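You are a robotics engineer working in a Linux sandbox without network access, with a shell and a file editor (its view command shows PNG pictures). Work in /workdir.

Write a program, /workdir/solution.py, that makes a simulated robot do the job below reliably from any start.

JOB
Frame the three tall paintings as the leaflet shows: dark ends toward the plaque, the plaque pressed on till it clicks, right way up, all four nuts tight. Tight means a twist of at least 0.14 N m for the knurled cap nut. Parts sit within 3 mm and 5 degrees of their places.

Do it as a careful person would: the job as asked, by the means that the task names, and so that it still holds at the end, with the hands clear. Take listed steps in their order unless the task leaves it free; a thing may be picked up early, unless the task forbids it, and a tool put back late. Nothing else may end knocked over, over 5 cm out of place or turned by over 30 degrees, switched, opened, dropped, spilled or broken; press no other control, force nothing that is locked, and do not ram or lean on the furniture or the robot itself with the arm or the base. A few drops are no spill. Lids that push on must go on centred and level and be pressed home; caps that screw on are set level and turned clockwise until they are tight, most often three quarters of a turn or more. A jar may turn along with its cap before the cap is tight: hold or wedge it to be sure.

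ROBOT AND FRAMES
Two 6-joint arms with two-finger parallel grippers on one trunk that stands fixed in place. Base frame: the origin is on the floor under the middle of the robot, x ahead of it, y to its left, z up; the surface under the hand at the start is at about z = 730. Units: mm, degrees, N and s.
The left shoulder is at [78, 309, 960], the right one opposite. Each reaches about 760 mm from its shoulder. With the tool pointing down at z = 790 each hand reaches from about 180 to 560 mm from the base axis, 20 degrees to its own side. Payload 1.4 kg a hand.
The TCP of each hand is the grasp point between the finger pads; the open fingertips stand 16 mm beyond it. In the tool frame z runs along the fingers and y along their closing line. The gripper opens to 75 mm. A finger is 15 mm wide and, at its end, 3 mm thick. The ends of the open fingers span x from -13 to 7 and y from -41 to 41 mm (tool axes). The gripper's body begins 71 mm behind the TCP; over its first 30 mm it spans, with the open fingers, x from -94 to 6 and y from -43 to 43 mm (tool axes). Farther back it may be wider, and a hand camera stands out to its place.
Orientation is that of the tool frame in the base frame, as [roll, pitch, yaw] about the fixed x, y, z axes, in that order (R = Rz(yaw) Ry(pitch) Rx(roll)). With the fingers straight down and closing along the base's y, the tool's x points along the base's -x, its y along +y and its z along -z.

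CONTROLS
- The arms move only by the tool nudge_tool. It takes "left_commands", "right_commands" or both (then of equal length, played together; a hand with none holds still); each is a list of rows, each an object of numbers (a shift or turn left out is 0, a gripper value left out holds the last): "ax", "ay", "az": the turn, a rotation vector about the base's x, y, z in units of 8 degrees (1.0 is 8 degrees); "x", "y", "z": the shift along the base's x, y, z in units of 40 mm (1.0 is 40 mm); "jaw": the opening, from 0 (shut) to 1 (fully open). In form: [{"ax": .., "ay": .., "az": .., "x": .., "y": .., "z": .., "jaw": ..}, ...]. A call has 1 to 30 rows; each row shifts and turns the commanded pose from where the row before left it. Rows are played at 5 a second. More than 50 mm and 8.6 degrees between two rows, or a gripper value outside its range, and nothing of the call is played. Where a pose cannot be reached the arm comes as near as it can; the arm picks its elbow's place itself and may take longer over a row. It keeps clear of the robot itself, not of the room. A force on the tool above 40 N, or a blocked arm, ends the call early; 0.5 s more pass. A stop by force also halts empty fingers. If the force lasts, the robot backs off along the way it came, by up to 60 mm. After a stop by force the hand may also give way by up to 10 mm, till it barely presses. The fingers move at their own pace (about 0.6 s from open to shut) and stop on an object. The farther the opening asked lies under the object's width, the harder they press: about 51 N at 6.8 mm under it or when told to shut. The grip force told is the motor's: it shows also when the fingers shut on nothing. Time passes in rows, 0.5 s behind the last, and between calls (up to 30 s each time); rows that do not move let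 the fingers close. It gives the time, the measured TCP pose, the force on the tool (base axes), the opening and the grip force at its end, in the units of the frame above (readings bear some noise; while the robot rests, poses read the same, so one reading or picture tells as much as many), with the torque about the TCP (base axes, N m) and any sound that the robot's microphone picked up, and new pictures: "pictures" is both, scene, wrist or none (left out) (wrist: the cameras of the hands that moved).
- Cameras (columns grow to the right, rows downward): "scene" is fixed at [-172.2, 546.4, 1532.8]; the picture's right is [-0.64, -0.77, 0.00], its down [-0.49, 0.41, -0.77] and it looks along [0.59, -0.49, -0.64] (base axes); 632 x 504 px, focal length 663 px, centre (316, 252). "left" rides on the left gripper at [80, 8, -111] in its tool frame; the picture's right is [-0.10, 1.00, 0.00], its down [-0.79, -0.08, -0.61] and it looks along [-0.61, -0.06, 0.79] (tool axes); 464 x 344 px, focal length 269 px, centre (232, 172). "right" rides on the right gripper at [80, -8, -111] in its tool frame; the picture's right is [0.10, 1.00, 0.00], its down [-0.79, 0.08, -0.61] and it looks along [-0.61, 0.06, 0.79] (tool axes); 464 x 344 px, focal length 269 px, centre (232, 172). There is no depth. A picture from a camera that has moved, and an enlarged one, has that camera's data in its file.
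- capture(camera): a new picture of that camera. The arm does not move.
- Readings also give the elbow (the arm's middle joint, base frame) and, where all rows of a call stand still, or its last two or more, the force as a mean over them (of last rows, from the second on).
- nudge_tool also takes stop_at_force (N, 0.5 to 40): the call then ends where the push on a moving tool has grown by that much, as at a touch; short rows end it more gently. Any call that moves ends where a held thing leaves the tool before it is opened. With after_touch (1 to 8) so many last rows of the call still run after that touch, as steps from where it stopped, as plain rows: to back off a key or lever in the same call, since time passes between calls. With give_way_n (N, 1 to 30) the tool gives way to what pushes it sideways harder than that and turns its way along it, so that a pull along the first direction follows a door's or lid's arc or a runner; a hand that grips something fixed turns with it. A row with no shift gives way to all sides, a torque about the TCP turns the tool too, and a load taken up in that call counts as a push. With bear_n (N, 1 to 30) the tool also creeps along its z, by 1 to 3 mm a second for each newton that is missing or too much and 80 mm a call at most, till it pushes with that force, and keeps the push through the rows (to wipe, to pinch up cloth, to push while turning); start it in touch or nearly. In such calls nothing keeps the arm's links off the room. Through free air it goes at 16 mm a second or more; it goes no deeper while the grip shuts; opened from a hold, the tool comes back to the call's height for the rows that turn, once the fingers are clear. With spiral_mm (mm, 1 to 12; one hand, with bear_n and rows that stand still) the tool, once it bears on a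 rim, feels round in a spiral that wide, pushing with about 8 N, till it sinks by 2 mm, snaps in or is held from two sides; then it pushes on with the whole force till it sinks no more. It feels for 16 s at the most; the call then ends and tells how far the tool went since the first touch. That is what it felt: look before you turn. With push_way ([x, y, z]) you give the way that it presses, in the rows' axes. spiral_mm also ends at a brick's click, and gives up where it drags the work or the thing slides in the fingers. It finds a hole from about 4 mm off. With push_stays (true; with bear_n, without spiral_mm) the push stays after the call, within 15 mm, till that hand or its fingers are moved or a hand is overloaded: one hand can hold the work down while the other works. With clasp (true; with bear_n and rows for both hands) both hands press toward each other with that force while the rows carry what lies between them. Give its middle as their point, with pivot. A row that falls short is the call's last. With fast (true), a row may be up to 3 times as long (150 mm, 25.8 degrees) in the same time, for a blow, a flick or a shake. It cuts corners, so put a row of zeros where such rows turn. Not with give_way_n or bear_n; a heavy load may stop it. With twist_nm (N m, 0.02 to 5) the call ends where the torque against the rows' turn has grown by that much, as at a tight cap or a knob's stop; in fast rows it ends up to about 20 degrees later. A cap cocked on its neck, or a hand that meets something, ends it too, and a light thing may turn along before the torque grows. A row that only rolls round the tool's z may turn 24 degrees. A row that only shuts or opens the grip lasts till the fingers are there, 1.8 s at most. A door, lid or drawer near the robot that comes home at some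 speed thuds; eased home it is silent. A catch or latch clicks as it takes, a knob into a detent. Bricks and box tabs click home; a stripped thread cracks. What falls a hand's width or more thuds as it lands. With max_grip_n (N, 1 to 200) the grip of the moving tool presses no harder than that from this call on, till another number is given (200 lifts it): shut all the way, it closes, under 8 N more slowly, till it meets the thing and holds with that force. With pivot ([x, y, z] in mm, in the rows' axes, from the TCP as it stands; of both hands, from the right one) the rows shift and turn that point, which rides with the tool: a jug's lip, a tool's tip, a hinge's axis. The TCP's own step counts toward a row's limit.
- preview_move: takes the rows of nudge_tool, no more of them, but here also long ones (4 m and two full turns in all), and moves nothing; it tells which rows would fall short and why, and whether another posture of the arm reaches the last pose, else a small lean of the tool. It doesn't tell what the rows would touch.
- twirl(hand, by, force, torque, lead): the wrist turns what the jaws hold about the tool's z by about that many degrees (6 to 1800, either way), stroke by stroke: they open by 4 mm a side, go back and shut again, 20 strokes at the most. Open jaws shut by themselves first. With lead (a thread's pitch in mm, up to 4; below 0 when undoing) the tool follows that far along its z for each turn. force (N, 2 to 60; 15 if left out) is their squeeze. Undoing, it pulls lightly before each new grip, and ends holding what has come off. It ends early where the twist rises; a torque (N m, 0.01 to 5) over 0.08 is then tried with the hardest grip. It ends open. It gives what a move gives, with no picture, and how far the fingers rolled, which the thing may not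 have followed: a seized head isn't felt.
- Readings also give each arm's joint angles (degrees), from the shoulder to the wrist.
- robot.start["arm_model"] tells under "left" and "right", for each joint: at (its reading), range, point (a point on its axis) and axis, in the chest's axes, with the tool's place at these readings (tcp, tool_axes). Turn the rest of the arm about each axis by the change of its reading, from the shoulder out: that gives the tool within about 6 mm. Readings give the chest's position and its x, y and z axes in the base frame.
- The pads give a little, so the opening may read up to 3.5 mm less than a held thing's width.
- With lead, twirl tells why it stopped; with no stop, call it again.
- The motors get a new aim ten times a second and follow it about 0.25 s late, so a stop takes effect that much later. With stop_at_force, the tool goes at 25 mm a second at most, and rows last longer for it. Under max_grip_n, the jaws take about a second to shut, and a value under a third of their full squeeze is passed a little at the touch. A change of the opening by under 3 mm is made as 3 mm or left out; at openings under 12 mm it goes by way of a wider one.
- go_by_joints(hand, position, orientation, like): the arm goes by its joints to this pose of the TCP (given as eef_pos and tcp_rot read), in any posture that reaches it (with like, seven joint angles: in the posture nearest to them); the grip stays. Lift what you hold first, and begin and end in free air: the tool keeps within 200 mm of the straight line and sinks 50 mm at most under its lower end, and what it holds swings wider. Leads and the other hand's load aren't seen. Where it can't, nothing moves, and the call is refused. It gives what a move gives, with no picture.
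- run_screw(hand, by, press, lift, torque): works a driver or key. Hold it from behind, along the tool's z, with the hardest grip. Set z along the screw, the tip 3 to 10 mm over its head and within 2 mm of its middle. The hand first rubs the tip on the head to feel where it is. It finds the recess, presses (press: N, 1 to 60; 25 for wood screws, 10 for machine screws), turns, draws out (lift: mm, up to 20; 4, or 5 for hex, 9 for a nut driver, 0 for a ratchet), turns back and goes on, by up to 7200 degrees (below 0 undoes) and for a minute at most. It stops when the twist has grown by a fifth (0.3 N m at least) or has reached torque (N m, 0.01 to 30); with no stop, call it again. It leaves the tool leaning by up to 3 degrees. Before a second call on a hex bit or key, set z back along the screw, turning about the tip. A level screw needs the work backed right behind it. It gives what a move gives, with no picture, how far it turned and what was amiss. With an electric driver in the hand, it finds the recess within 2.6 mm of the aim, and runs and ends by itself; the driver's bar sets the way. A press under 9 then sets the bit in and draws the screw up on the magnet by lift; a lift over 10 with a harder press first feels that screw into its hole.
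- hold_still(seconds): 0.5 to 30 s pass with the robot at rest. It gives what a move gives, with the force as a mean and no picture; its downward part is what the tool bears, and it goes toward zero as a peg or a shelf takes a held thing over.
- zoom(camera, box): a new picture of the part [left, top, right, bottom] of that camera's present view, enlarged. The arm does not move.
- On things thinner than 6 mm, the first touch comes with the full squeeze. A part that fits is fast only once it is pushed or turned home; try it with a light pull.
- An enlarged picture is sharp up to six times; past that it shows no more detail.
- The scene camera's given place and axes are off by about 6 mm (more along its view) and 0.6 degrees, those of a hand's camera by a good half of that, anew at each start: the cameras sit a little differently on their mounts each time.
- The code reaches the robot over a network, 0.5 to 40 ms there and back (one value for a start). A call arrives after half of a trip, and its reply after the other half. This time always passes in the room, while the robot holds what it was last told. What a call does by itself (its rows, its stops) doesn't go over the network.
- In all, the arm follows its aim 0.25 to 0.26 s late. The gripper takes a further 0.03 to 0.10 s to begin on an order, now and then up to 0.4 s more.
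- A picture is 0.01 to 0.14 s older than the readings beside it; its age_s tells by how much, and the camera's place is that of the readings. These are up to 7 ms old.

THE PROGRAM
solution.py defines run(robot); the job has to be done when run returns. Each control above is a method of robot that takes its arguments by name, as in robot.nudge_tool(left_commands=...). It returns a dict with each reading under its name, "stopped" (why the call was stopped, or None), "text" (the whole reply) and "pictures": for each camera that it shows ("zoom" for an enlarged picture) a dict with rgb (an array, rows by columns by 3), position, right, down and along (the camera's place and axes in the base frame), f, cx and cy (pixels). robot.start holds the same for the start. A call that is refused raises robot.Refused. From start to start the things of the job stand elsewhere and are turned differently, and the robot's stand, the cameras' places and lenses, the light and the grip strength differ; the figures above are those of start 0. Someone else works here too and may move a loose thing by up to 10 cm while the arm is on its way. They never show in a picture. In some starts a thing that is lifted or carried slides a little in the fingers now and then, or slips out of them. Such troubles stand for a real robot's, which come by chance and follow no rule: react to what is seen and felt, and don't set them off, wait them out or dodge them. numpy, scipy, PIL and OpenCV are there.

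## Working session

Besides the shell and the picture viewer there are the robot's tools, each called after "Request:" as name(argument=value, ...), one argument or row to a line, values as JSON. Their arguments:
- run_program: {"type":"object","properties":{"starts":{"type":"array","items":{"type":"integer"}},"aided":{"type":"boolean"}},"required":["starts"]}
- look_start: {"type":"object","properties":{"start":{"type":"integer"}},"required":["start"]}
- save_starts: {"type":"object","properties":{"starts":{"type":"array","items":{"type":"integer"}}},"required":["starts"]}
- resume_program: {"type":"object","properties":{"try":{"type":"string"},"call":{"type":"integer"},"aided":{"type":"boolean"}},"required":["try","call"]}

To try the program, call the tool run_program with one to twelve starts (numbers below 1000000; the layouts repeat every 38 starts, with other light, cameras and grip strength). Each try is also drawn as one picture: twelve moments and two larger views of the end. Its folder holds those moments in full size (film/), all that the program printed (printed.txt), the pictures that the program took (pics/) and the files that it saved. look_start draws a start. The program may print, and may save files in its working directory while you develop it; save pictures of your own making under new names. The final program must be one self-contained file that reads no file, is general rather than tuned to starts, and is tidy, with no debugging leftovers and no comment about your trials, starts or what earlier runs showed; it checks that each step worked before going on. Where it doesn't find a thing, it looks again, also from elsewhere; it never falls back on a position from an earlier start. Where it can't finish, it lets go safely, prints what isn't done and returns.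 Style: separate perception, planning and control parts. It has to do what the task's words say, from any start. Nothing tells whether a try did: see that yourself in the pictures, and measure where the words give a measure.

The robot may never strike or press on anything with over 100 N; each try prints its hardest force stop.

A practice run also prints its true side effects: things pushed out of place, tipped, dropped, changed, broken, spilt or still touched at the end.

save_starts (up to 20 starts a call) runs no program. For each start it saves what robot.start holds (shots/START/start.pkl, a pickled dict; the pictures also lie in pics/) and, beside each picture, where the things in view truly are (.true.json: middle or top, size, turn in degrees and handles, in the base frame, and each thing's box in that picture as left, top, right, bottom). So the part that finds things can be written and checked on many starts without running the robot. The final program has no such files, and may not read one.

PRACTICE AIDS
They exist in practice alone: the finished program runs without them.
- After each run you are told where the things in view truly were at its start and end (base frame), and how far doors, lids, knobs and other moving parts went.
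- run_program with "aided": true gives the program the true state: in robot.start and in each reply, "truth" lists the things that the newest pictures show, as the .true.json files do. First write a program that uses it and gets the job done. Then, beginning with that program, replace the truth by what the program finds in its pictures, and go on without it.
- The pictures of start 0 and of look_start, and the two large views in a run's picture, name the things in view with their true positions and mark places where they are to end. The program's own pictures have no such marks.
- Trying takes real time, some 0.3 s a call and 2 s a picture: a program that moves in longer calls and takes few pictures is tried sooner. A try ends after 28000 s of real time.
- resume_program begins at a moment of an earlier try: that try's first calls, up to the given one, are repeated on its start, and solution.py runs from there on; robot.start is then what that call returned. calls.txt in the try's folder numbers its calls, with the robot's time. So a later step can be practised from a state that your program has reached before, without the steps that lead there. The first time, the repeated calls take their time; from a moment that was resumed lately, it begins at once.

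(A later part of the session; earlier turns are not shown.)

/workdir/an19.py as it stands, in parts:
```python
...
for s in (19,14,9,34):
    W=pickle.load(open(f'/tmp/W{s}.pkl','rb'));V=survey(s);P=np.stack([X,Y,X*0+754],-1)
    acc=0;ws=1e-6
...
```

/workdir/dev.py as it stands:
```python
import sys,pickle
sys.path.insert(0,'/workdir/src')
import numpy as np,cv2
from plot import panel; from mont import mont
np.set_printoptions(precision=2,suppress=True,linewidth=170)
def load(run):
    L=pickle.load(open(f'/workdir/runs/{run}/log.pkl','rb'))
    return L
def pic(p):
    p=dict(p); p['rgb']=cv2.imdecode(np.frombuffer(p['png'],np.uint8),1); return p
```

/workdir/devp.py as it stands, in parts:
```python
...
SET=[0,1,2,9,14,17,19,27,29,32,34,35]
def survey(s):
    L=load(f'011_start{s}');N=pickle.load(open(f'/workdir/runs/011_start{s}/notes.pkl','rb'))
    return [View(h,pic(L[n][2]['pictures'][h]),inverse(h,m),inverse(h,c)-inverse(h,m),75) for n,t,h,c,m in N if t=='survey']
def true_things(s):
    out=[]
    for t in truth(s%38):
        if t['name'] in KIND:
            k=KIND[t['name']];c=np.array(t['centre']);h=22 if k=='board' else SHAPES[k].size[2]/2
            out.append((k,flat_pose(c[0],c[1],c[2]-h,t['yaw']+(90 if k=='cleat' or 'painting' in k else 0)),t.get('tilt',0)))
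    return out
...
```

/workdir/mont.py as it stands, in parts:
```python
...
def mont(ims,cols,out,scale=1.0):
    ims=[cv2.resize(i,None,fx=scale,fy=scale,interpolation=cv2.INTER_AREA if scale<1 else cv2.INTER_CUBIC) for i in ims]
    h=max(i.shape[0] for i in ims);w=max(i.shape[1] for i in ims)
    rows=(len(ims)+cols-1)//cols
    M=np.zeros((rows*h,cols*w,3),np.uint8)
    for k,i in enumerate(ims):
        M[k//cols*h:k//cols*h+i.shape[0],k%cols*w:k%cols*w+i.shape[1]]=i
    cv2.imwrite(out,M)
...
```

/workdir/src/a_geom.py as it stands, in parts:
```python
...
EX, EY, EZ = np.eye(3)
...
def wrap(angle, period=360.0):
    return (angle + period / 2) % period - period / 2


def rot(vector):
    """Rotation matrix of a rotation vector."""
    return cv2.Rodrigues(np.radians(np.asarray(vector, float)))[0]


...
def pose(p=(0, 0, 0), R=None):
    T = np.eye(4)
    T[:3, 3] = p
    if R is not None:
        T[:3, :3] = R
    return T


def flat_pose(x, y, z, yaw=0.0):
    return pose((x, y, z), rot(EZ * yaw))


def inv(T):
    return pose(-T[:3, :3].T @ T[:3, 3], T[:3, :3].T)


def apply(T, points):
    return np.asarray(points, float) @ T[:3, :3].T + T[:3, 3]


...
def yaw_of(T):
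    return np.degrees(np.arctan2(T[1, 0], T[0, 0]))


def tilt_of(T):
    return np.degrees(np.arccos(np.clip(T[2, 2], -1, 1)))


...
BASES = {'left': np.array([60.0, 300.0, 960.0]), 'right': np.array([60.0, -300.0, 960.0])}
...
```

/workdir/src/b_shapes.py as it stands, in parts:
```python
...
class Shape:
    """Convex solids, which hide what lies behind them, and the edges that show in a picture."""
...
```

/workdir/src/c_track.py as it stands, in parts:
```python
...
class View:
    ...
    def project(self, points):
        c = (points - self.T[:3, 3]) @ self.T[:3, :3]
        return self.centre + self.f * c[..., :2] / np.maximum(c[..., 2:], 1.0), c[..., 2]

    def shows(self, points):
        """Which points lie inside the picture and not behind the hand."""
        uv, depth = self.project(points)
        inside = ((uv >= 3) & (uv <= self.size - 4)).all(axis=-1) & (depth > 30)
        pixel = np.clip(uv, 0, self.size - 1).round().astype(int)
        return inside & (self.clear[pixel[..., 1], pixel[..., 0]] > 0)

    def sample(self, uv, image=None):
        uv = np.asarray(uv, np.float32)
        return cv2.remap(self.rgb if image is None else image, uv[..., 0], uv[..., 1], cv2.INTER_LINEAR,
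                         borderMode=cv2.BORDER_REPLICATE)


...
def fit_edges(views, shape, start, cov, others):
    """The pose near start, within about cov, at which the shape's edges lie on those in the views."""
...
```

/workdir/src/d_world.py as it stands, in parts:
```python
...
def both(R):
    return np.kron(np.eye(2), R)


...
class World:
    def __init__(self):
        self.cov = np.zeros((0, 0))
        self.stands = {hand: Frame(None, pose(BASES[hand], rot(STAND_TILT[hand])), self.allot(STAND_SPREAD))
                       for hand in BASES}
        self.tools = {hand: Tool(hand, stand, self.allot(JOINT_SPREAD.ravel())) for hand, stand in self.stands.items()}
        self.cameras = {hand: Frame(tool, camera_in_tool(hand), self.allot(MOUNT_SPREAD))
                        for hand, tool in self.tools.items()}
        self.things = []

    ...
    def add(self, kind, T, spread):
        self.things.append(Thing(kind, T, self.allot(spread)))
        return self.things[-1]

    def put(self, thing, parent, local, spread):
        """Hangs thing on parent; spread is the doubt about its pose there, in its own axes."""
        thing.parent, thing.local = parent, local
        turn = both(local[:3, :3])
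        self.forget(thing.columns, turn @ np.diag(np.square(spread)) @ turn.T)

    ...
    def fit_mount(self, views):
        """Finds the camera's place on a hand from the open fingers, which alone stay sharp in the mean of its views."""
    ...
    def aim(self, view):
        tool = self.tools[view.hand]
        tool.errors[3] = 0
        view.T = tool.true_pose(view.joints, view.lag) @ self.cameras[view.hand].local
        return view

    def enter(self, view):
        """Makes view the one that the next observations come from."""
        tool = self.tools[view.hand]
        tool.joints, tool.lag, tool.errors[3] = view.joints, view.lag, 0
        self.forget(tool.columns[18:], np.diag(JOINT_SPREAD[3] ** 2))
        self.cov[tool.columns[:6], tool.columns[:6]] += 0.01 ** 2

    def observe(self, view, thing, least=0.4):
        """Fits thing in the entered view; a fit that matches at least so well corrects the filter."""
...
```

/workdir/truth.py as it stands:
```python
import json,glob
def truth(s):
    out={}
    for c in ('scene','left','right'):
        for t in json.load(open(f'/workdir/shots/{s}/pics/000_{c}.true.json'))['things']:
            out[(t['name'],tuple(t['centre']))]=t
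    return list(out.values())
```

View /workdir/v/a.png

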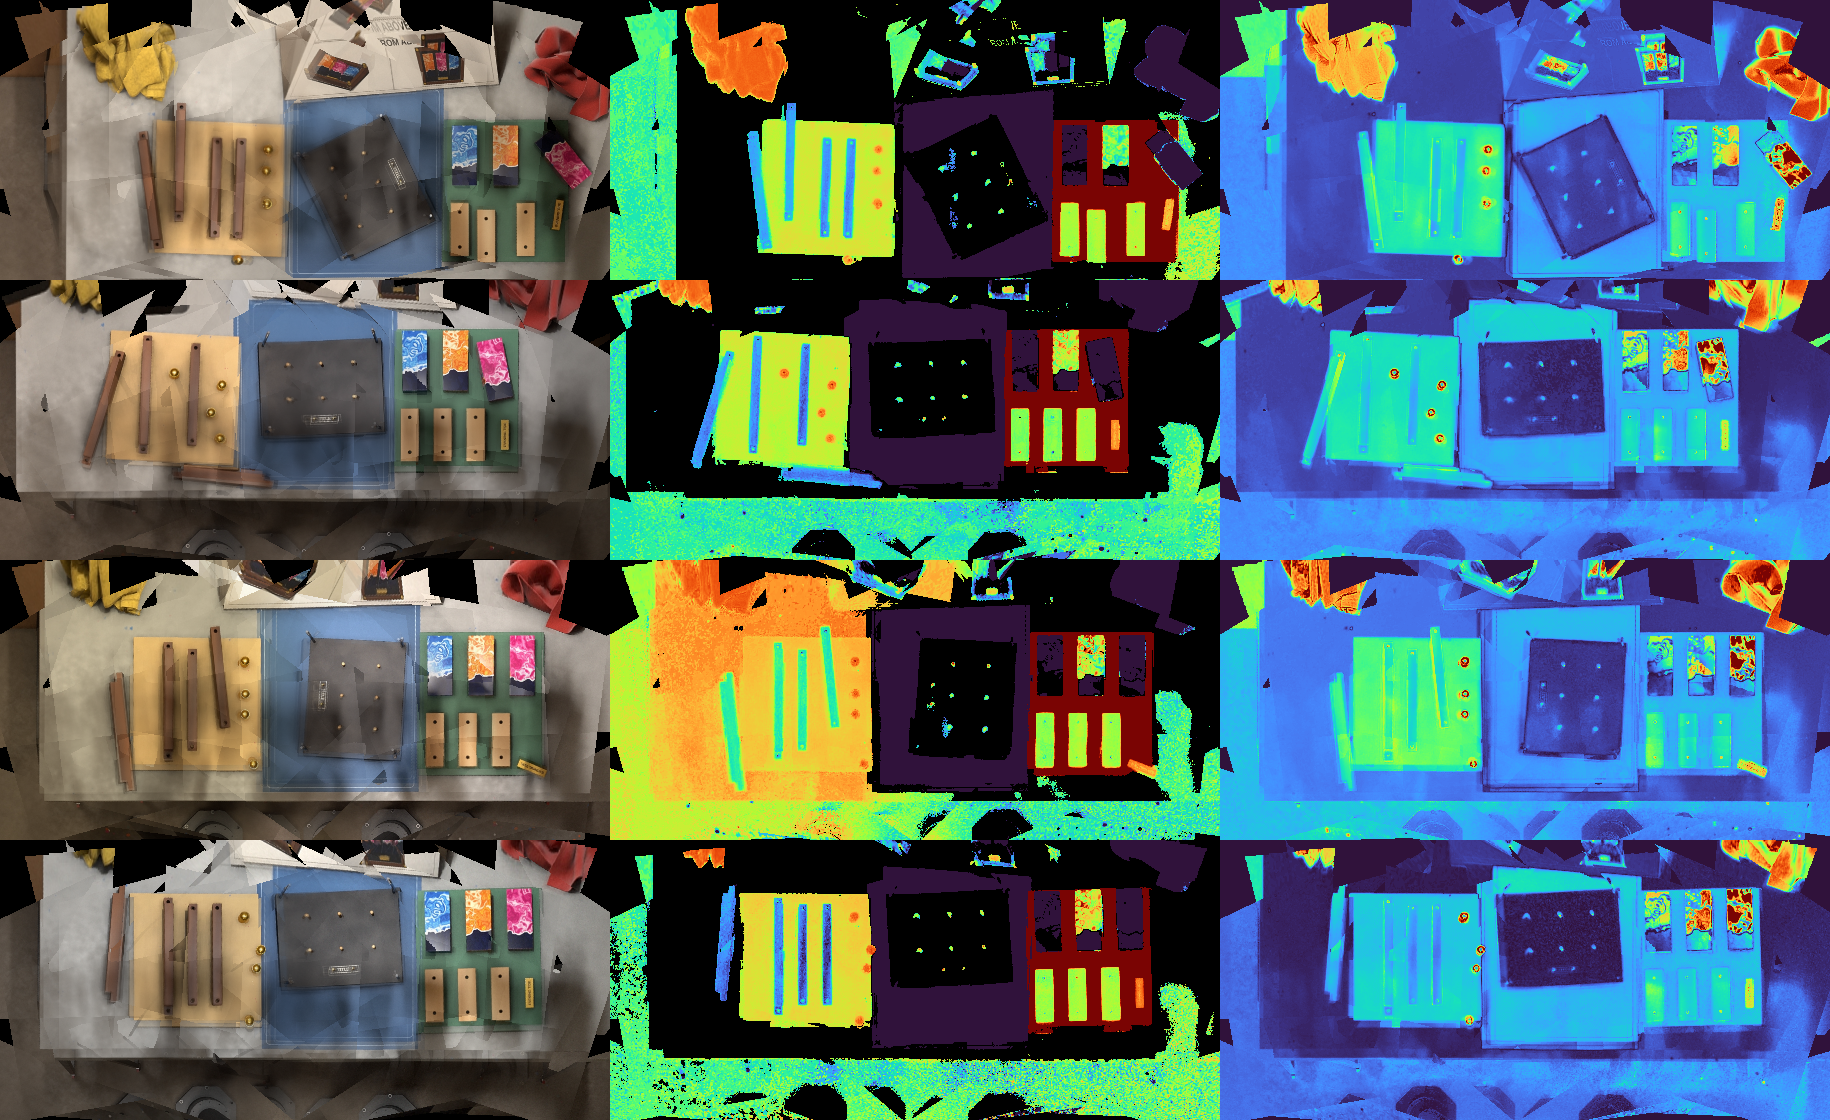

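```bash
cd /workdir; cat > an20.py <<'EOF'
from devp import *
X,Y=np.meshgrid(np.arange(190,760,2.),np.arange(-640,640,2.),indexing='ij')
C={}
for s in SET:
    W=pickle.load(open(f'/tmp/W{s}.pkl','rb'));V=survey(s);P=np.stack([X,Y,X*0+754],-1)
    cast={}
    for h in BASES:
        G=apply(W.things[0].T,[(x,y,10) for x in range(-100,101,10) for y in range(-45,90,10)])
        c=np.log(np.vstack([v.sample(W.aim(v).project(G)[0][None])[0][v.shows(G)] for v in V if v.hand==h])+8);cast[h]=np.median(c-c.mean(1)[:,None],0)
    acc=0;ws=1e-9
    for v in V:
        W.aim(v);uv,d=v.project(P);r=P-v.T[:3,3];w=v.shows(P)*(-r[...,2]/np.linalg.norm(r,axis=2))**12
        l=np.log(v.rgb+8)-cast[v.hand].astype(np.float32);g=l.mean(2);tex=np.sqrt(np.maximum(cv2.blur(g*g,(7,7))-cv2.blur(g,(7,7))**2,0))
        acc=acc+v.sample(uv,np.dstack([l,tex]))*w[...,None];ws=ws+w
    l=acc/ws[...,None];a,b=l[...,0]-l[...,1],l[...,1]-l[...,2]
    F=np.dstack([np.degrees(np.arctan2(b,a)),np.hypot(a,b),l[...,:3].mean(2),l[...,3]]);any_=np.zeros(X.shape,bool)
    for k,T,tilt in true_things(s):
        p=apply(inv(T),P);S=SHAPES[k].size;m=(abs(p[...,0])<S[0]/2-2)&(abs(p[...,1])<S[1]/2-2);any_|=(abs(p[...,0])<S[0]/2+10)&(abs(p[...,1])<S[1]/2+10)
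        if k=='nut':m&=np.hypot(p[...,0],p[...,1])<8
        if 'paint' in k:C.setdefault('navy',[]).append(F[m&(p[...,0]<-32)]);m&=p[...,0]>-10
        C.setdefault(k.replace('long ','').replace('short ',''),[]).append(F[m])
        if k=='board':C.setdefault('mat',[]).append(F[(abs(p[...,0])<80)&(abs(abs(p[...,1])-115)<5)])
    for t in truth(s):
        if t['name'] in('canvas board','frame rail board'):C.setdefault(t['name'],[]).append(F[(abs(X-t['centre'][0])<110)&(abs(Y-t['centre'][1])<100)&~any_])
for k,v in C.items():
    A=np.vstack(v);print(k.ljust(17),*[np.percentile(A[:,i],[3,20,50,80,97]).round(0 if i==0 else 2) for i in range(4)])
EOF
python3 an20.py
```

```text
board             [-162. -125.   26.   80.  164.] [0.   0.01 0.02 0.05 0.3 ] [3.74 4.1  4.45 4.6  4.86] [0.01 0.02 0.04 0.07 0.34]
mat               [-140. -138. -137. -134. -132.] [0.28 0.31 0.34 0.39 0.43] [3.95 4.3  4.57 4.93 5.01] [0.01 0.02 0.05 0.11 0.22]
cleat             [55. 57. 59. 61. 64.] [0.31 0.38 0.43 0.48 0.58] [4.31 4.64 4.84 5.01 5.22] [0.01 0.02 0.03 0.08 0.67]
navy              [-112. -103.  -98.  -92.  -81.] [0.09 0.13 0.24 0.35 0.48] [2.82 3.86 4.19 4.61 5.02] [0.03 0.04 0.06 0.13 0.29]
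orange painting   [46. 54. 60. 69. 95.] [0.17 0.3  0.59 0.83 1.05] [4.58 4.9  5.09 5.33 5.48] [0.04 0.07 0.11 0.17 0.23]
pink painting     [-38. -31. -30. -27. -17.] [0.2  0.58 0.93 1.4  1.65] [4.13 4.74 4.99 5.23 5.45] [0.05 0.09 0.14 0.18 0.25]
blue painting     [-166. -152. -146. -140. -131.] [0.14 0.29 0.51 0.68 0.84] [4.62 4.91 5.13 5.33 5.5 ] [0.05 0.09 0.15 0.21 0.28]
rail              [29. 34. 37. 40. 48.] [0.21 0.26 0.31 0.38 0.49] [3.89 4.32 4.53 4.7  4.85] [0.02 0.03 0.06 0.15 0.46]
plaque            [69. 72. 75. 76. 78.] [0.62 0.7  0.76 0.86 1.1 ] [3.97 4.38 4.73 4.9  5.09] [0.13 0.19 0.27 0.36 0.48]
nut               [69. 74. 76. 78. 85.] [0.25 0.6  1.   1.36 1.71] [3.63 4.   4.39 4.86 5.3 ] [0.26 0.4  0.5  0.59 0.66]
```

```bash
cd /workdir; cat > src/e_find.py <<'EOF'


# ======================================================================
# Perception: finding things by colour and size on a map of the table
# ======================================================================

MAP_STEP = 2.0
MAP_X, MAP_Y = np.meshgrid(np.arange(170, 800, MAP_STEP), np.arange(-680, 680, MAP_STEP), indexing='ij')

# Hue and its tolerance (degrees), least and most saturation, least texture; all on logarithms of the colours.
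COLOURS = {'cleat': (59, 10, 0.25, 0.7, 0), 'orange painting': (60, 20, 0.15, 2, 0.04),
           'pink painting': (-30, 15, 0.15, 3, 0.03), 'blue painting': (-146, 20, 0.12, 2, 0.06),
           'dark end': (-98, 22, 0.08, 1, 0), 'rail': (37, 11, 0.17, 0.65, 0),
           'plaque': (75, 8, 0.55, 2, 0.06), 'nut': (76, 10, 0.5, 3, 0.22), 'mat': (-137, 15, 0.2, 0.6, 0)}
RESTING_SPREAD = {'board': (4, 4, 0.15, 0.05, 0.05, 2), 'nut': (3, 3, 4, 3, 3, 0.1),
                  'long rail': (5, 3, 4, 7, 1.5, 2), 'short rail': (5, 3, 4, 7, 1.5, 2)}


def soft_step(x, width):
    return np.clip(0.5 + x / width, 0, 1)


def family(kind):
    return 'rail' if kind.endswith('rail') else kind


class TableMap:
    """The views laid together, from above, on a level plane."""

    def __init__(self, views, height, casts):
        points = np.dstack([MAP_X, MAP_Y, np.full_like(MAP_X, TABLE_Z + height)])
        total, weights = 0, 1e-9
        for view in views:
            logs = np.log(view.rgb + 8) - np.float32(casts.get(view.hand, 0))
            grey = logs.mean(2)
            texture = np.sqrt(np.maximum(cv2.blur(grey * grey, (7, 7)) - cv2.blur(grey, (7, 7)) ** 2, 0))
            ray = points - view.T[:3, 3]
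            weight = view.shows(points) * (ray[..., 2] ** 2 / (ray ** 2).sum(2)) ** 6
            total = total + view.sample(view.project(points)[0], np.dstack([logs, texture])) * weight[..., None]
            weights = weights + weight
        red, green, blue, self.texture = np.moveaxis(total / weights[..., None], 2, 0)
        self.hue = np.degrees(np.arctan2(green - blue, red - green))
        self.saturation, self.light = np.hypot(green - blue, red - green), (red + green + blue) / 3
        self.seen = weights > 1e-4

    def likeness(self, name):
        if name == 'board':
            return self.seen * soft_step(0.25 - self.saturation, 0.1) * soft_step(4.9 - self.light, 0.3) * (1 - self.likeness('mat'))
        hue, tolerance, least, most, texture = COLOURS[name]
        like = (soft_step(tolerance - np.abs(wrap(self.hue - hue)), tolerance / 2) * self.seen
                * soft_step(np.minimum(self.saturation - least, most - self.saturation), 0.1)
                * soft_step(self.texture - texture + 0.02, 0.04))
        return np.maximum(like, self.likeness('dark end')) if name.endswith('painting') else like


def footprint(shape, T, grow=0.0):
    """The cells of the map that lie under a shape."""
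    corners = apply(T, shape.corners() + grow * np.sign(shape.corners()) * (1, 1, 0))[:, :2]
    cells = ((corners - (MAP_X[0, 0], MAP_Y[0, 0])) / MAP_STEP)[:, ::-1].round().astype(np.int32)
    return cv2.fillConvexPoly(np.zeros(MAP_X.shape, np.uint8), cv2.convexHull(cells), 1) > 0


def best_rectangles(likeness, length, width, count):
    """Places (score, x, y, yaw) of rectangles that are full of the likeness and have none around them."""
    side = int(np.hypot(*likeness.shape)) + 1
    middle = np.array(likeness.shape[::-1]) / 2
    inner = (int(width / MAP_STEP) | 1, int(length / MAP_STEP) | 1)
    outer = (inner[0] + 8, inner[1] + 8)
    best, yaws = np.zeros(likeness.shape, np.float32), np.zeros(likeness.shape)
    for yaw in np.arange(0, 180, np.clip(700 / length, 3, 10) if length != width else 180):
        M = cv2.getRotationMatrix2D(tuple(middle), -yaw, 1)
        M[:, 2] += side / 2 - middle
        turned = cv2.warpAffine(np.float32(likeness), M, (side, side))
        inside, whole = cv2.blur(turned, inner), cv2.blur(turned, outer)
        around = (whole * np.prod(outer) - inside * np.prod(inner)) / (np.prod(outer) - np.prod(inner))
        score = cv2.warpAffine(inside - around, M, likeness.shape[::-1], flags=cv2.INTER_LINEAR | cv2.WARP_INVERSE_MAP)
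        yaws[score > best] = yaw
        best = np.maximum(best, score)
    found = []
    while len(found) < count and best.max() > 0.2:
        cell = np.unravel_index(best.argmax(), best.shape)
        found.append((float(best[cell]), MAP_X[cell], MAP_Y[cell], yaws[cell]))
        best[footprint(Shape((length, width, 1)), flat_pose(*found[-1][1:3], 0, yaws[cell]), 4)] = 0
    return found


def resting_poses(kind, x, y, yaw):
    """The ways in which a thing may lie with its middle about over x, y: its pose and the spread of that."""
    size = SHAPES[kind].size
    spread = np.array(RESTING_SPREAD.get(kind, (3, 3, 4, 2, 2, 3)), float)
    ways = [(rot(EZ * yaw), size[2], spread)]
    if family(kind) == 'rail':
        ways += [(rot(EZ * yaw) @ rot(EX * roll), size[2 if roll == 180 else 1], spread) for roll in (90, -90, 180)]
    if kind == 'nut':
        ways += [(rot(EZ * a) @ rot(EY * tilt), size[0], spread + (0, 0, 0, 9, 9, 0))
                 for tilt in (30, 90) for a in range(0, 360, 45)]
    return [(pose((x, y, TABLE_Z + 5 + height / 2) - R[:, 2] * size[2] / 2, R), spread) for R, height, spread in ways]


def best_views(views, shape, T, count):
    """The views that show most of a shape, and largest."""
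    def worth(view):
        return view.shows(apply(T, shape.points)).mean() / np.linalg.norm(view.T[:3, 3] - T[:3, 3])
    return [view for view in sorted(views, key=worth, reverse=True)[:count] if worth(view) > 0]


def dark_end_first(views, T):
    """A painting's pose, turned so that its dark end lies at its negative x."""
    patch = np.array(list(itertools.product(range(34, 58, 4), range(-20, 21, 5), [16])), float)
    votes = 0
    for view in views:
        ends = [apply(T, patch * (side, 1, 1)) for side in (-1, 1)]
        if min(view.shows(end).mean() for end in ends) > 0.3:
            low, high = (np.log(view.sample(view.project(end[view.shows(end)])[0][None]).max(2) + 8).mean() for end in ends)
            votes += high - low
    return T if votes >= 0 else T @ flat_pose(0, 0, 0, 180)


def identify(views, kinds, place, others):
    """The kind and the fit that agree best with the views at a place on the map."""
    options = [(kind, *way) for kind in kinds for way in resting_poses(kind, *place)]
    chosen = best_views(views, SHAPES[kinds[0]], options[0][1], 4)
    fits = []
    for kind, T, spread in options:
        cov = both(T[:3, :3]) @ np.diag(spread ** 2) @ both(T[:3, :3]).T
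        fit = fit_edges(chosen, SHAPES[kind], T, cov, others)
        fits.append((fit.match - 0.03 * (tilt_of(T) > 1), kind, fit))
    _, kind, fit = max(fits, key=lambda item: item[0])
    return kind, fit._replace(T=dark_end_first(views, fit.T)) if kind.endswith('painting') else fit


def find_parts(world, views, wanted):
    """Looks in the views for parts of the wanted kinds, away from the known things. Returns (kind, pose) pairs."""
    table = TableMap([world.aim(view) for view in views], 24, world.casts)
    bodies, found, wanted = world.bodies(), [], list(wanted)
    for name in ('pink painting', 'orange painting', 'blue painting', 'cleat', 'rail', 'plaque', 'nut'):
        kinds = sorted({kind for kind in wanted if family(kind) == name})
        if not kinds:
            continue
        likeness = table.likeness(name)
        for shape, T in bodies:
            if shape is not SHAPES['board']:
                likeness[footprint(shape, T, 1)] = 0
        length, width = (200, 20) if name == 'rail' else SHAPES[name].size[:2]
        count = sum(kind in kinds for kind in wanted)
        options = []
        for score, *place in best_rectangles(likeness, length, width, count + 2):
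            kind, fit = identify(views, kinds, place, bodies)
            options.append((score + 2 * fit.match, kind, fit))
        for _, kind, fit in sorted(options, key=lambda item: -item[0]):
            cells = footprint(SHAPES[kind], fit.T, -2)
            if kind in wanted and fit.match > 0.45 and likeness[cells].mean() > 0.3:
                wanted.remove(kind)
                found.append((kind, fit.T))
                bodies.append((SHAPES[kind], fit.T))
                likeness[cells] = 0
    return found


def colour_cast(views, board):
    """The colour that a camera gives to the grey board, as logarithms about their mean."""
    points = apply(board.T, list(itertools.product(range(-100, 101, 10), range(-45, 90, 10), [BOARD_TOP])))
    logs = np.log(np.concatenate([view.sample(view.project(points)[0][None])[0][view.shows(points)] for view in views]) + 8)
    return np.median(logs - logs.mean(1)[:, None], axis=0) if len(logs) else np.zeros(3)


def calibrate_on_board(world, views):
    """A copy of the world that has the board in it and both arms calibrated on it, or None."""
    table = TableMap([world.aim(view) for view in views], BOARD_TOP, {})
    trials = []
    for _, x, y, yaw in best_rectangles(table.likeness('board'), *SHAPES['board'].size[:2], 2):
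        for turn in (0, 180, 90, 270):
            trial = copy.deepcopy(world)
            board = trial.add('board', flat_pose(x, y, TABLE_Z, yaw + turn), (12, 12, 0.15, 0.05, 0.05, 5))
            score = []
            for view in best_views([trial.aim(view) for view in views], board.shape, board.T, 12):
                trial.enter(view)
                fit = trial.observe(view, board, least=0.5)
                score.append((fit.match * fit.count, fit.count + 1))
            trials.append((np.divide(*np.sum(score, axis=0)) if score else 0, trial))
        if max(match for match, _ in trials) > 0.6:
            break
    match, world = max(trials, key=lambda item: item[0], default=(0, None))
    if match < 0.55:
        return None
    world.casts = {hand: colour_cast([world.aim(view) for view in views if view.hand == hand], world.things[0])
                   for hand in BASES}
    return world
EOF
sed -i 's/^        self.things = \[\]$/        self.things, self.casts = [], {}/' src/d_world.py
cat > an21.py <<'EOF'
from devp import *
import sys
for s in [int(a) for a in sys.argv[1:]] or SET:
    V=survey(s);W=World();TT=true_things(s);t0=time.time()
    for h in BASES:W.fit_mount([v for v in V if v.hand==h])
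    W=calibrate_on_board(W,V);t1=time.time()
    if W is None:print(s,'NO BOARD');continue
    F=find_parts(W,V,[k for k,T,t in TT if k!='board']);t2=time.time()
    for k,T in F:
        t=W.add(k,T,np.ones(6));W.put(t,None,T,[1.5,1.5,1.5,2,1,1] if k!='nut' else [1.5,1.5,1.5,2,2,.1])
    for v in V:
        W.enter(v)
        for t in W.things:W.observe(v,t)
    print(s,len(F),'time',round(t1-t0,1),round(t2-t1,1),round(time.time()-t2,1),end=' ');E=[]
    for k,T,tilt in TT:
        c=lambda T:apply(T,[0,0,SHAPES[k].size[2]/2])
        m=[t for t in W.things if t.kind==k and np.linalg.norm(c(t.T)-c(T))<25]
        if not m:print('MISSING',k,c(T),end='; ');continue
        e=c(m[0].T)-c(T);dy=wrap(yaw_of(m[0].T)-yaw_of(T),360 if k=='board' or 'paint' in k else 180)*(k!='nut');dt=tilt_of(m[0].T)-tilt;E.append(e)
        if abs(dy)>2 or abs(dt)>(4 if k!='nut' else 10) or np.abs(e-E[0]*[1,1,0]).max()>4:print('BAD',k,c(T),e,round(dy),round(tilt_of(m[0].T)),tilt,end='; ')
    print('mean',np.mean(E,0),'std',np.std(E,0))
    pickle.dump(W,open(f'/tmp/F{s}.pkl','wb'))
EOF
python3 an21.py
```

```text
0 13 time 2.3 5.1 1.1 BAD pink painting [ 500. -492.  746.] [ 0.07 -4.28 -0.62] -1 6 0; MISSING long rail [440. 267. 750.]; BAD plaque [ 352. -508.  745.] [-0.89 -7.89 -1.47] 0 4 0; MISSING nut [284. 129. 739.]; mean [ 0.39 -3.28 -0.64] std [0.84 1.46 0.34]
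1 14 time 2.0 6.4 1.2 BAD pink painting [ 500. -342.  746.] [ 3.15  2.26 -1.17] 1 0 0; MISSING long rail [416. 390. 750.]; MISSING nut [292. 206. 742.]; MISSING nut [510. 230. 746.]; mean [-0.56  2.4  -0.66] std [2.64 1.08 0.43]
2 14 time 2.1 6.2 1.1 BAD orange painting [ 599. -258.  746.] [ 3.59 11.16 -1.27] 0 0 0; BAD pink painting [ 600. -340.  746.] [ 4.76 10.76 -0.79] 1 0 0; BAD cleat [ 451. -300.  745.] [ 3.78  8.93 -1.33] 0 1 0; MISSING long rail [531. 412. 750.]; BAD short rail [533. 316. 750.] [-5.27 12.   -0.13] 1 1 0; BAD long rail [532. 364. 750.] [ 6.28 12.48  0.04] 1 1 0; BAD plaque [ 452. -358.  745.] [ 4.32  8.77 -1.84] 1 1 0; mean [ 0.41 10.6  -0.64] std [3.65 1.32 0.71]
9 14 time 2.2 6.3 1.3 BAD cleat [ 402. -268.  745.] [-12.12  -8.43  -0.31] -1 1 0; BAD orange painting [ 550. -360.  746.] [-13.45 -11.9   -0.15] -1 1 0; BAD cleat [ 402. -334.  745.] [-13.67  -8.85  -0.13] -1 2 0; BAD pink painting [ 550. -442.  746.] [-15.22 -13.14  -0.27] -1 2 0; BAD cleat [ 402. -400.  745.] [-15.23  -8.91   0.29] -1 0 0; MISSING long rail [418. 357. 739.]; MISSING short rail [480. 215. 750.]; BAD long rail [480. 263. 750.] [ 1.02 -8.15 -0.31] -1 1 0; BAD short rail [524. 161. 750.] [ -1.47 -10.04  -0.74] -1 1 0; BAD plaque [ 345. -462.  745.] [-16.78  -7.7    1.3 ] -1 0 0; BAD nut [354.  94. 746.] [-3.34 -6.68  0.26] 0 1 0; BAD nut [453. 110. 746.] [-2.83 -8.66 -0.2 ] 0 5 0; BAD nut [494. 109. 746.] [-2.54 -9.6  -0.32] 0 4 0; BAD nut [561. 110. 746.] [ -2.47 -11.29  -0.37] 0 5 0; mean [-8.38 -9.68 -0.12] std [5.99 1.78 0.51]
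14 10 time 2.2 5.3 0.8 MISSING long rail [505. 394. 748.]; MISSING short rail [371. 154. 739.]; MISSING long rail [533. 309. 750.]; MISSING nut [445. 160. 746.]; MISSING nut [497. 178. 746.]; MISSING nut [578. 251. 746.]; mean [ 2.25  1.78 -0.99] std [0.86 0.47 0.8 ]
17 14 time 2.0 6.0 1.3 BAD orange painting [ 600. -260.  746.] [ 2.77  9.85 -1.55] 1 1 0; BAD pink painting [ 600. -342.  746.] [ 4.07  9.15 -0.46] 1 1 0; BAD cleat [ 419. -275.  745.] [ 1.8   6.46 -1.37] 1 1 0; BAD long rail [535. 423. 750.] [-9.37  9.95  0.4 ] 0 1 0; BAD short rail [539. 327. 750.] [-7.49  9.91  0.03] 1 1 0; BAD long rail [537. 375. 750.] [-8.5   9.9   0.28] 1 1 0; BAD short rail [542. 279. 750.] [-7.53  9.78 -0.25] 0 1 0; BAD plaque [ 452. -358.  745.] [ 3.23  7.12 -1.06] 1 3 0; MISSING nut [370. 201. 738.]; BAD nut [625. 226. 746.] [-7.45 11.4  -0.12] 0 31 0; mean [-2.8   9.12 -0.51] std [4.7  1.31 0.78]
19 13 time 2.2 6.0 1.0 MISSING long rail [382. 299. 748.]; MISSING long rail [438. 240. 750.]; BAD plaque [ 331. -514.  745.] [-3.82  2.53  1.38] 0 2 0; mean [-7.18  3.96 -0.47] std [2.02 0.81 0.63]
27 14 time 2.4 6.2 1.2 MISSING long rail [329. 105. 747.]; MISSING short rail [509. 248. 750.]; BAD plaque [ 402. -458.  745.] [ 4.64  0.06 -1.22] 0 6 0; mean [ 2.96  2.49 -0.79] std [1.89 1.16 0.54]
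29 14 time 2.3 5.6 1.1 BAD pink painting [ 485. -360.  746.] [ 8.01  3.53 -0.97] 0 1 0; BAD long rail [356. 442. 747.] [-17.24   7.57  -1.07] 0 164 16; MISSING long rail [429. 357. 750.]; MISSING nut [279. 245. 739.]; mean [ 3.45  4.75 -0.68] std [6.01 1.14 0.45]
32 14 time 2.0 5.4 1.1 MISSING long rail [470. 411. 750.]; MISSING nut [321. 338. 739.]; mean [-1.43 -2.37 -0.5 ] std [2.11 0.94 0.36]
34 15 time 2.0 5.3 1.1 BAD orange painting [ 601. -355.  746.] [ 6.02  7.33 -1.45] 0 3 0; BAD pink painting [ 603. -437.  746.] [ 6.9   7.82 -0.05] 0 1 0; BAD cleat [ 454. -399.  745.] [ 5.7   5.71 -1.27] 0 0 0; BAD long rail [558. 368. 739.] [-5.94  9.63 -0.92] 0 90 90; BAD short rail [530. 215. 750.] [-3.32  8.6  -1.08] 1 0 0; BAD long rail [530. 263. 750.] [-4.34  8.69 -1.31] 1 0 0; BAD short rail [530. 167. 750.] [-2.76  8.48 -0.9 ] 1 1 0; BAD plaque [ 455. -457.  745.] [ 7.35  4.85 -1.22] 0 5 0; mean [ 1.16  7.51 -0.91] std [4.25 1.38 0.44]
35 14 time 1.9 6.5 1.4 MISSING long rail [530. 361. 750.]; MISSING short rail [369. 134. 739.]; BAD long rail [530. 313. 750.] [ 2.42 -2.62  0.09] 0 1 0; mean [11.17 -3.78 -0.61] std [3.08 1.22 0.91]
```

```bash
cd /workdir; cat > an22.py <<'EOF'
from devp import *
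import sys
ims=[]
for s in (14,19,0,29):
    V=survey(s);W=World();TT=true_things(s)
    for h in BASES:W.fit_mount([v for v in V if v.hand==h])
    W=calibrate_on_board(W,V)
    table=TableMap([W.aim(v) for v in V],24,W.casts)
    for name in ('rail','nut'):
        L=table.likeness(name);l,w=(200,20) if name=='rail' else (19,19);im=cv2.cvtColor((L*255).astype(np.uint8),8)
        for sc,*pl in best_rectangles(L,l,w,6):
            out=[]
            if name=='rail':
              for kind in ('long rail','short rail'):
                for T,sp in resting_poses(kind,*pl):
                    ch=best_views(V,SHAPES['long rail'],resting_poses(kind,*pl)[0][0],4)
                    out.append(fit_edges(ch,SHAPES[kind],T,both(T[:3,:3])@np.diag(sp**2)@both(T[:3,:3]).T,[]).match)
            else:k,f=identify(V,['nut'],pl,[]);out=[f.match,tilt_of(f.T)]
            print(s,name,round(sc,2),np.array(pl),np.array(out))
            cv2.drawContours(im,cv2.findContours(footprint(Shape((l,w,1)),flat_pose(pl[0],pl[1],0,pl[2])).astype(np.uint8),0,1)[0],-1,(0,0,255),1)
        ims.append(im[::-1,::-1].copy())
    print([(k[0],T[:2,3].round().tolist(),t) for k,T,t in TT if k=='nut' or 'rail' in k])
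mont(ims,2,'v/a.png',1.1)
EOF
python3 an22.py
```

```text
14 rail 0.76 [480.  404.  164.5] [0.5  0.38 0.39 0.51 0.49 0.38 0.4  0.54]
14 rail 0.75 [532.  214.  178.5] [0.53 0.3  0.29 0.59 0.64 0.31 0.33 0.57]
14 rail 0.73 [548.  312.  178.5] [0.55 0.45 0.44 0.6  0.57 0.39 0.45 0.51]
14 rail 0.56 [368. 158.  84.] [0.35 0.47 0.42 0.36 0.37 0.44 0.55 0.35]
14 rail 0.44 [442. 314.   0.] [0.39 0.3  0.3  0.39 0.39 0.31 0.33 0.36]
14 rail 0.42 [582.  376.  164.5] [0.34 0.32 0.31 0.38 0.36 0.29 0.32 0.32]
14 nut 0.83 [444. 162.   0.] [0.44 1.78]
14 nut 0.82 [494. 180.   0.] [0.43 2.06]
14 nut 0.77 [550. 158.   0.] [0.6  3.92]
14 nut 0.76 [574. 254.   0.] [0.4  1.22]
14 nut 0.71 [ 434. -408.    0.] [ 0.4  90.64]
14 nut 0.67 [ 474. -408.    0.] [ 0.34 92.92]
[('l', [505.0, 394.0], 10), ('s', [371.0, 154.0], 90), ('l', [533.0, 309.0], 0), ('s', [529.0, 213.0], 0), ('n', [445.0, 160.0], 0), ('n', [497.0, 178.0], 0), ('n', [553.0, 155.0], 0), ('n', [578.0, 251.0], 0)]
19 rail 0.8 [384. 310.   7.] [0.49 0.38 0.39 0.54 0.53 0.43 0.41 0.58]
19 rail 0.75 [374. 126.   0.] [0.49 0.4  0.42 0.47 0.65 0.47 0.38 0.49]
19 rail 0.72 [376. 174.   0.] [0.52 0.33 0.36 0.51 0.72 0.37 0.41 0.56]
19 rail 0.72 [442. 244.   0.] [0.56 0.38 0.41 0.58 0.59 0.42 0.35 0.62]
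19 rail 0.45 [272.  292.   10.5] [0.41 0.35 0.37 0.44 0.42 0.36 0.34 0.38]
19 rail 0.43 [336. 246.   0.] [0.37 0.25 0.25 0.4  0.38 0.22 0.21 0.34]
19 nut 0.83 [410.  72.   0.] [0.49 1.17]
19 nut 0.83 [452.  68.   0.] [0.51 0.23]
19 nut 0.81 [344.  70.   0.] [0.5  0.74]
19 nut 0.7 [ 348. -514.    0.] [ 0.54 90.08]
19 nut 0.69 [ 306. -508.    0.] [ 0.57 90.9 ]
19 nut 0.61 [ 332. -512.    0.] [ 0.57 89.48]
[('l', [382.0, 299.0], 13), ('s', [386.0, 170.0], 0), ('l', [438.0, 240.0], 0), ('s', [384.0, 122.0], 0), ('n', [239.0, 119.0], 32), ('n', [355.0, 66.0], 0), ('n', [420.0, 66.0], 0), ('n', [463.0, 62.0], 0)]
0 rail 0.76 [436. 168. 175.] [0.54 0.33 0.34 0.54 0.71 0.45 0.33 0.53]
0 rail 0.75 [456. 264. 175.] [0.46 0.33 0.29 0.47 0.49 0.3  0.36 0.49]
0 rail 0.73 [432. 120. 175.] [0.6  0.39 0.38 0.6  0.77 0.41 0.48 0.61]
0 rail 0.71 [452. 216. 175.] [0.65 0.36 0.29 0.52 0.54 0.33 0.32 0.55]
0 rail 0.46 [350. 272. 175.] [0.27 0.2  0.21 0.29 0.26 0.23 0.18 0.25]
0 rail 0.43 [346. 224. 175.] [0.37 0.24 0.24 0.4  0.37 0.24 0.28 0.34]
0 nut 0.82 [452.  64.   0.] [0.53 1.66]
0 nut 0.76 [398.  68.   0.] [0.57 1.31]
0 nut 0.75 [504.  38.   0.] [0.58 1.87]
0 nut 0.58 [778. 432.   0.] [  0.42 107.74]
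0 nut 0.57 [688. 368.   0.] [ 0.42 82.34]
0 nut 0.53 [700. 276.   0.] [ 0.42 93.71]
[('l', [440.0, 267.0], 0), ('s', [433.0, 171.0], 0), ('l', [437.0, 219.0], 0), ('s', [430.0, 124.0], 0), ('n', [284.0, 129.0], 90), ('n', [399.0, 69.0], 0), ('n', [453.0, 65.0], 0), ('n', [506.0, 36.0], 0)]
29 rail 0.73 [342. 450. 175.] [0.47 0.37 0.36 0.51 0.48 0.34 0.37 0.51]
29 rail 0.7 [438.  254.  171.5] [0.58 0.32 0.32 0.55 0.73 0.39 0.38 0.58]
29 rail 0.68 [430. 314.   0.] [0.45 0.34 0.3  0.44 0.69 0.4  0.37 0.52]
29 rail 0.66 [446.  362.  178.5] [0.62 0.44 0.44 0.62 0.64 0.43 0.48 0.69]
29 rail 0.46 [446.  438.  171.5] [0.35 0.34 0.33 0.36 0.35 0.34 0.36 0.35]
29 rail 0.38 [340. 362.   0.] [0.34 0.29 0.27 0.36 0.33 0.23 0.26 0.31]
29 nut 0.8 [398. 210.   0.] [0.57 3.54]
29 nut 0.76 [506. 210.   0.] [0.51 1.17]
29 nut 0.74 [452. 210.   0.] [0.61 1.84]
29 nut 0.66 [282. 248.   0.] [0.44 2.61]
29 nut 0.59 [ 376. -356.    0.] [ 0.46 78.93]
29 nut 0.55 [690. 544.   0.] [0.31 8.98]
[('l', [356.0, 442.0], 16), ('s', [427.0, 309.0], 0), ('l', [429.0, 357.0], 0), ('s', [434.0, 250.0], 0), ('n', [279.0, 245.0], 90), ('n', [397.0, 205.0], 0), ('n', [451.0, 203.0], 0), ('n', [505.0, 202.0], 0)]
```

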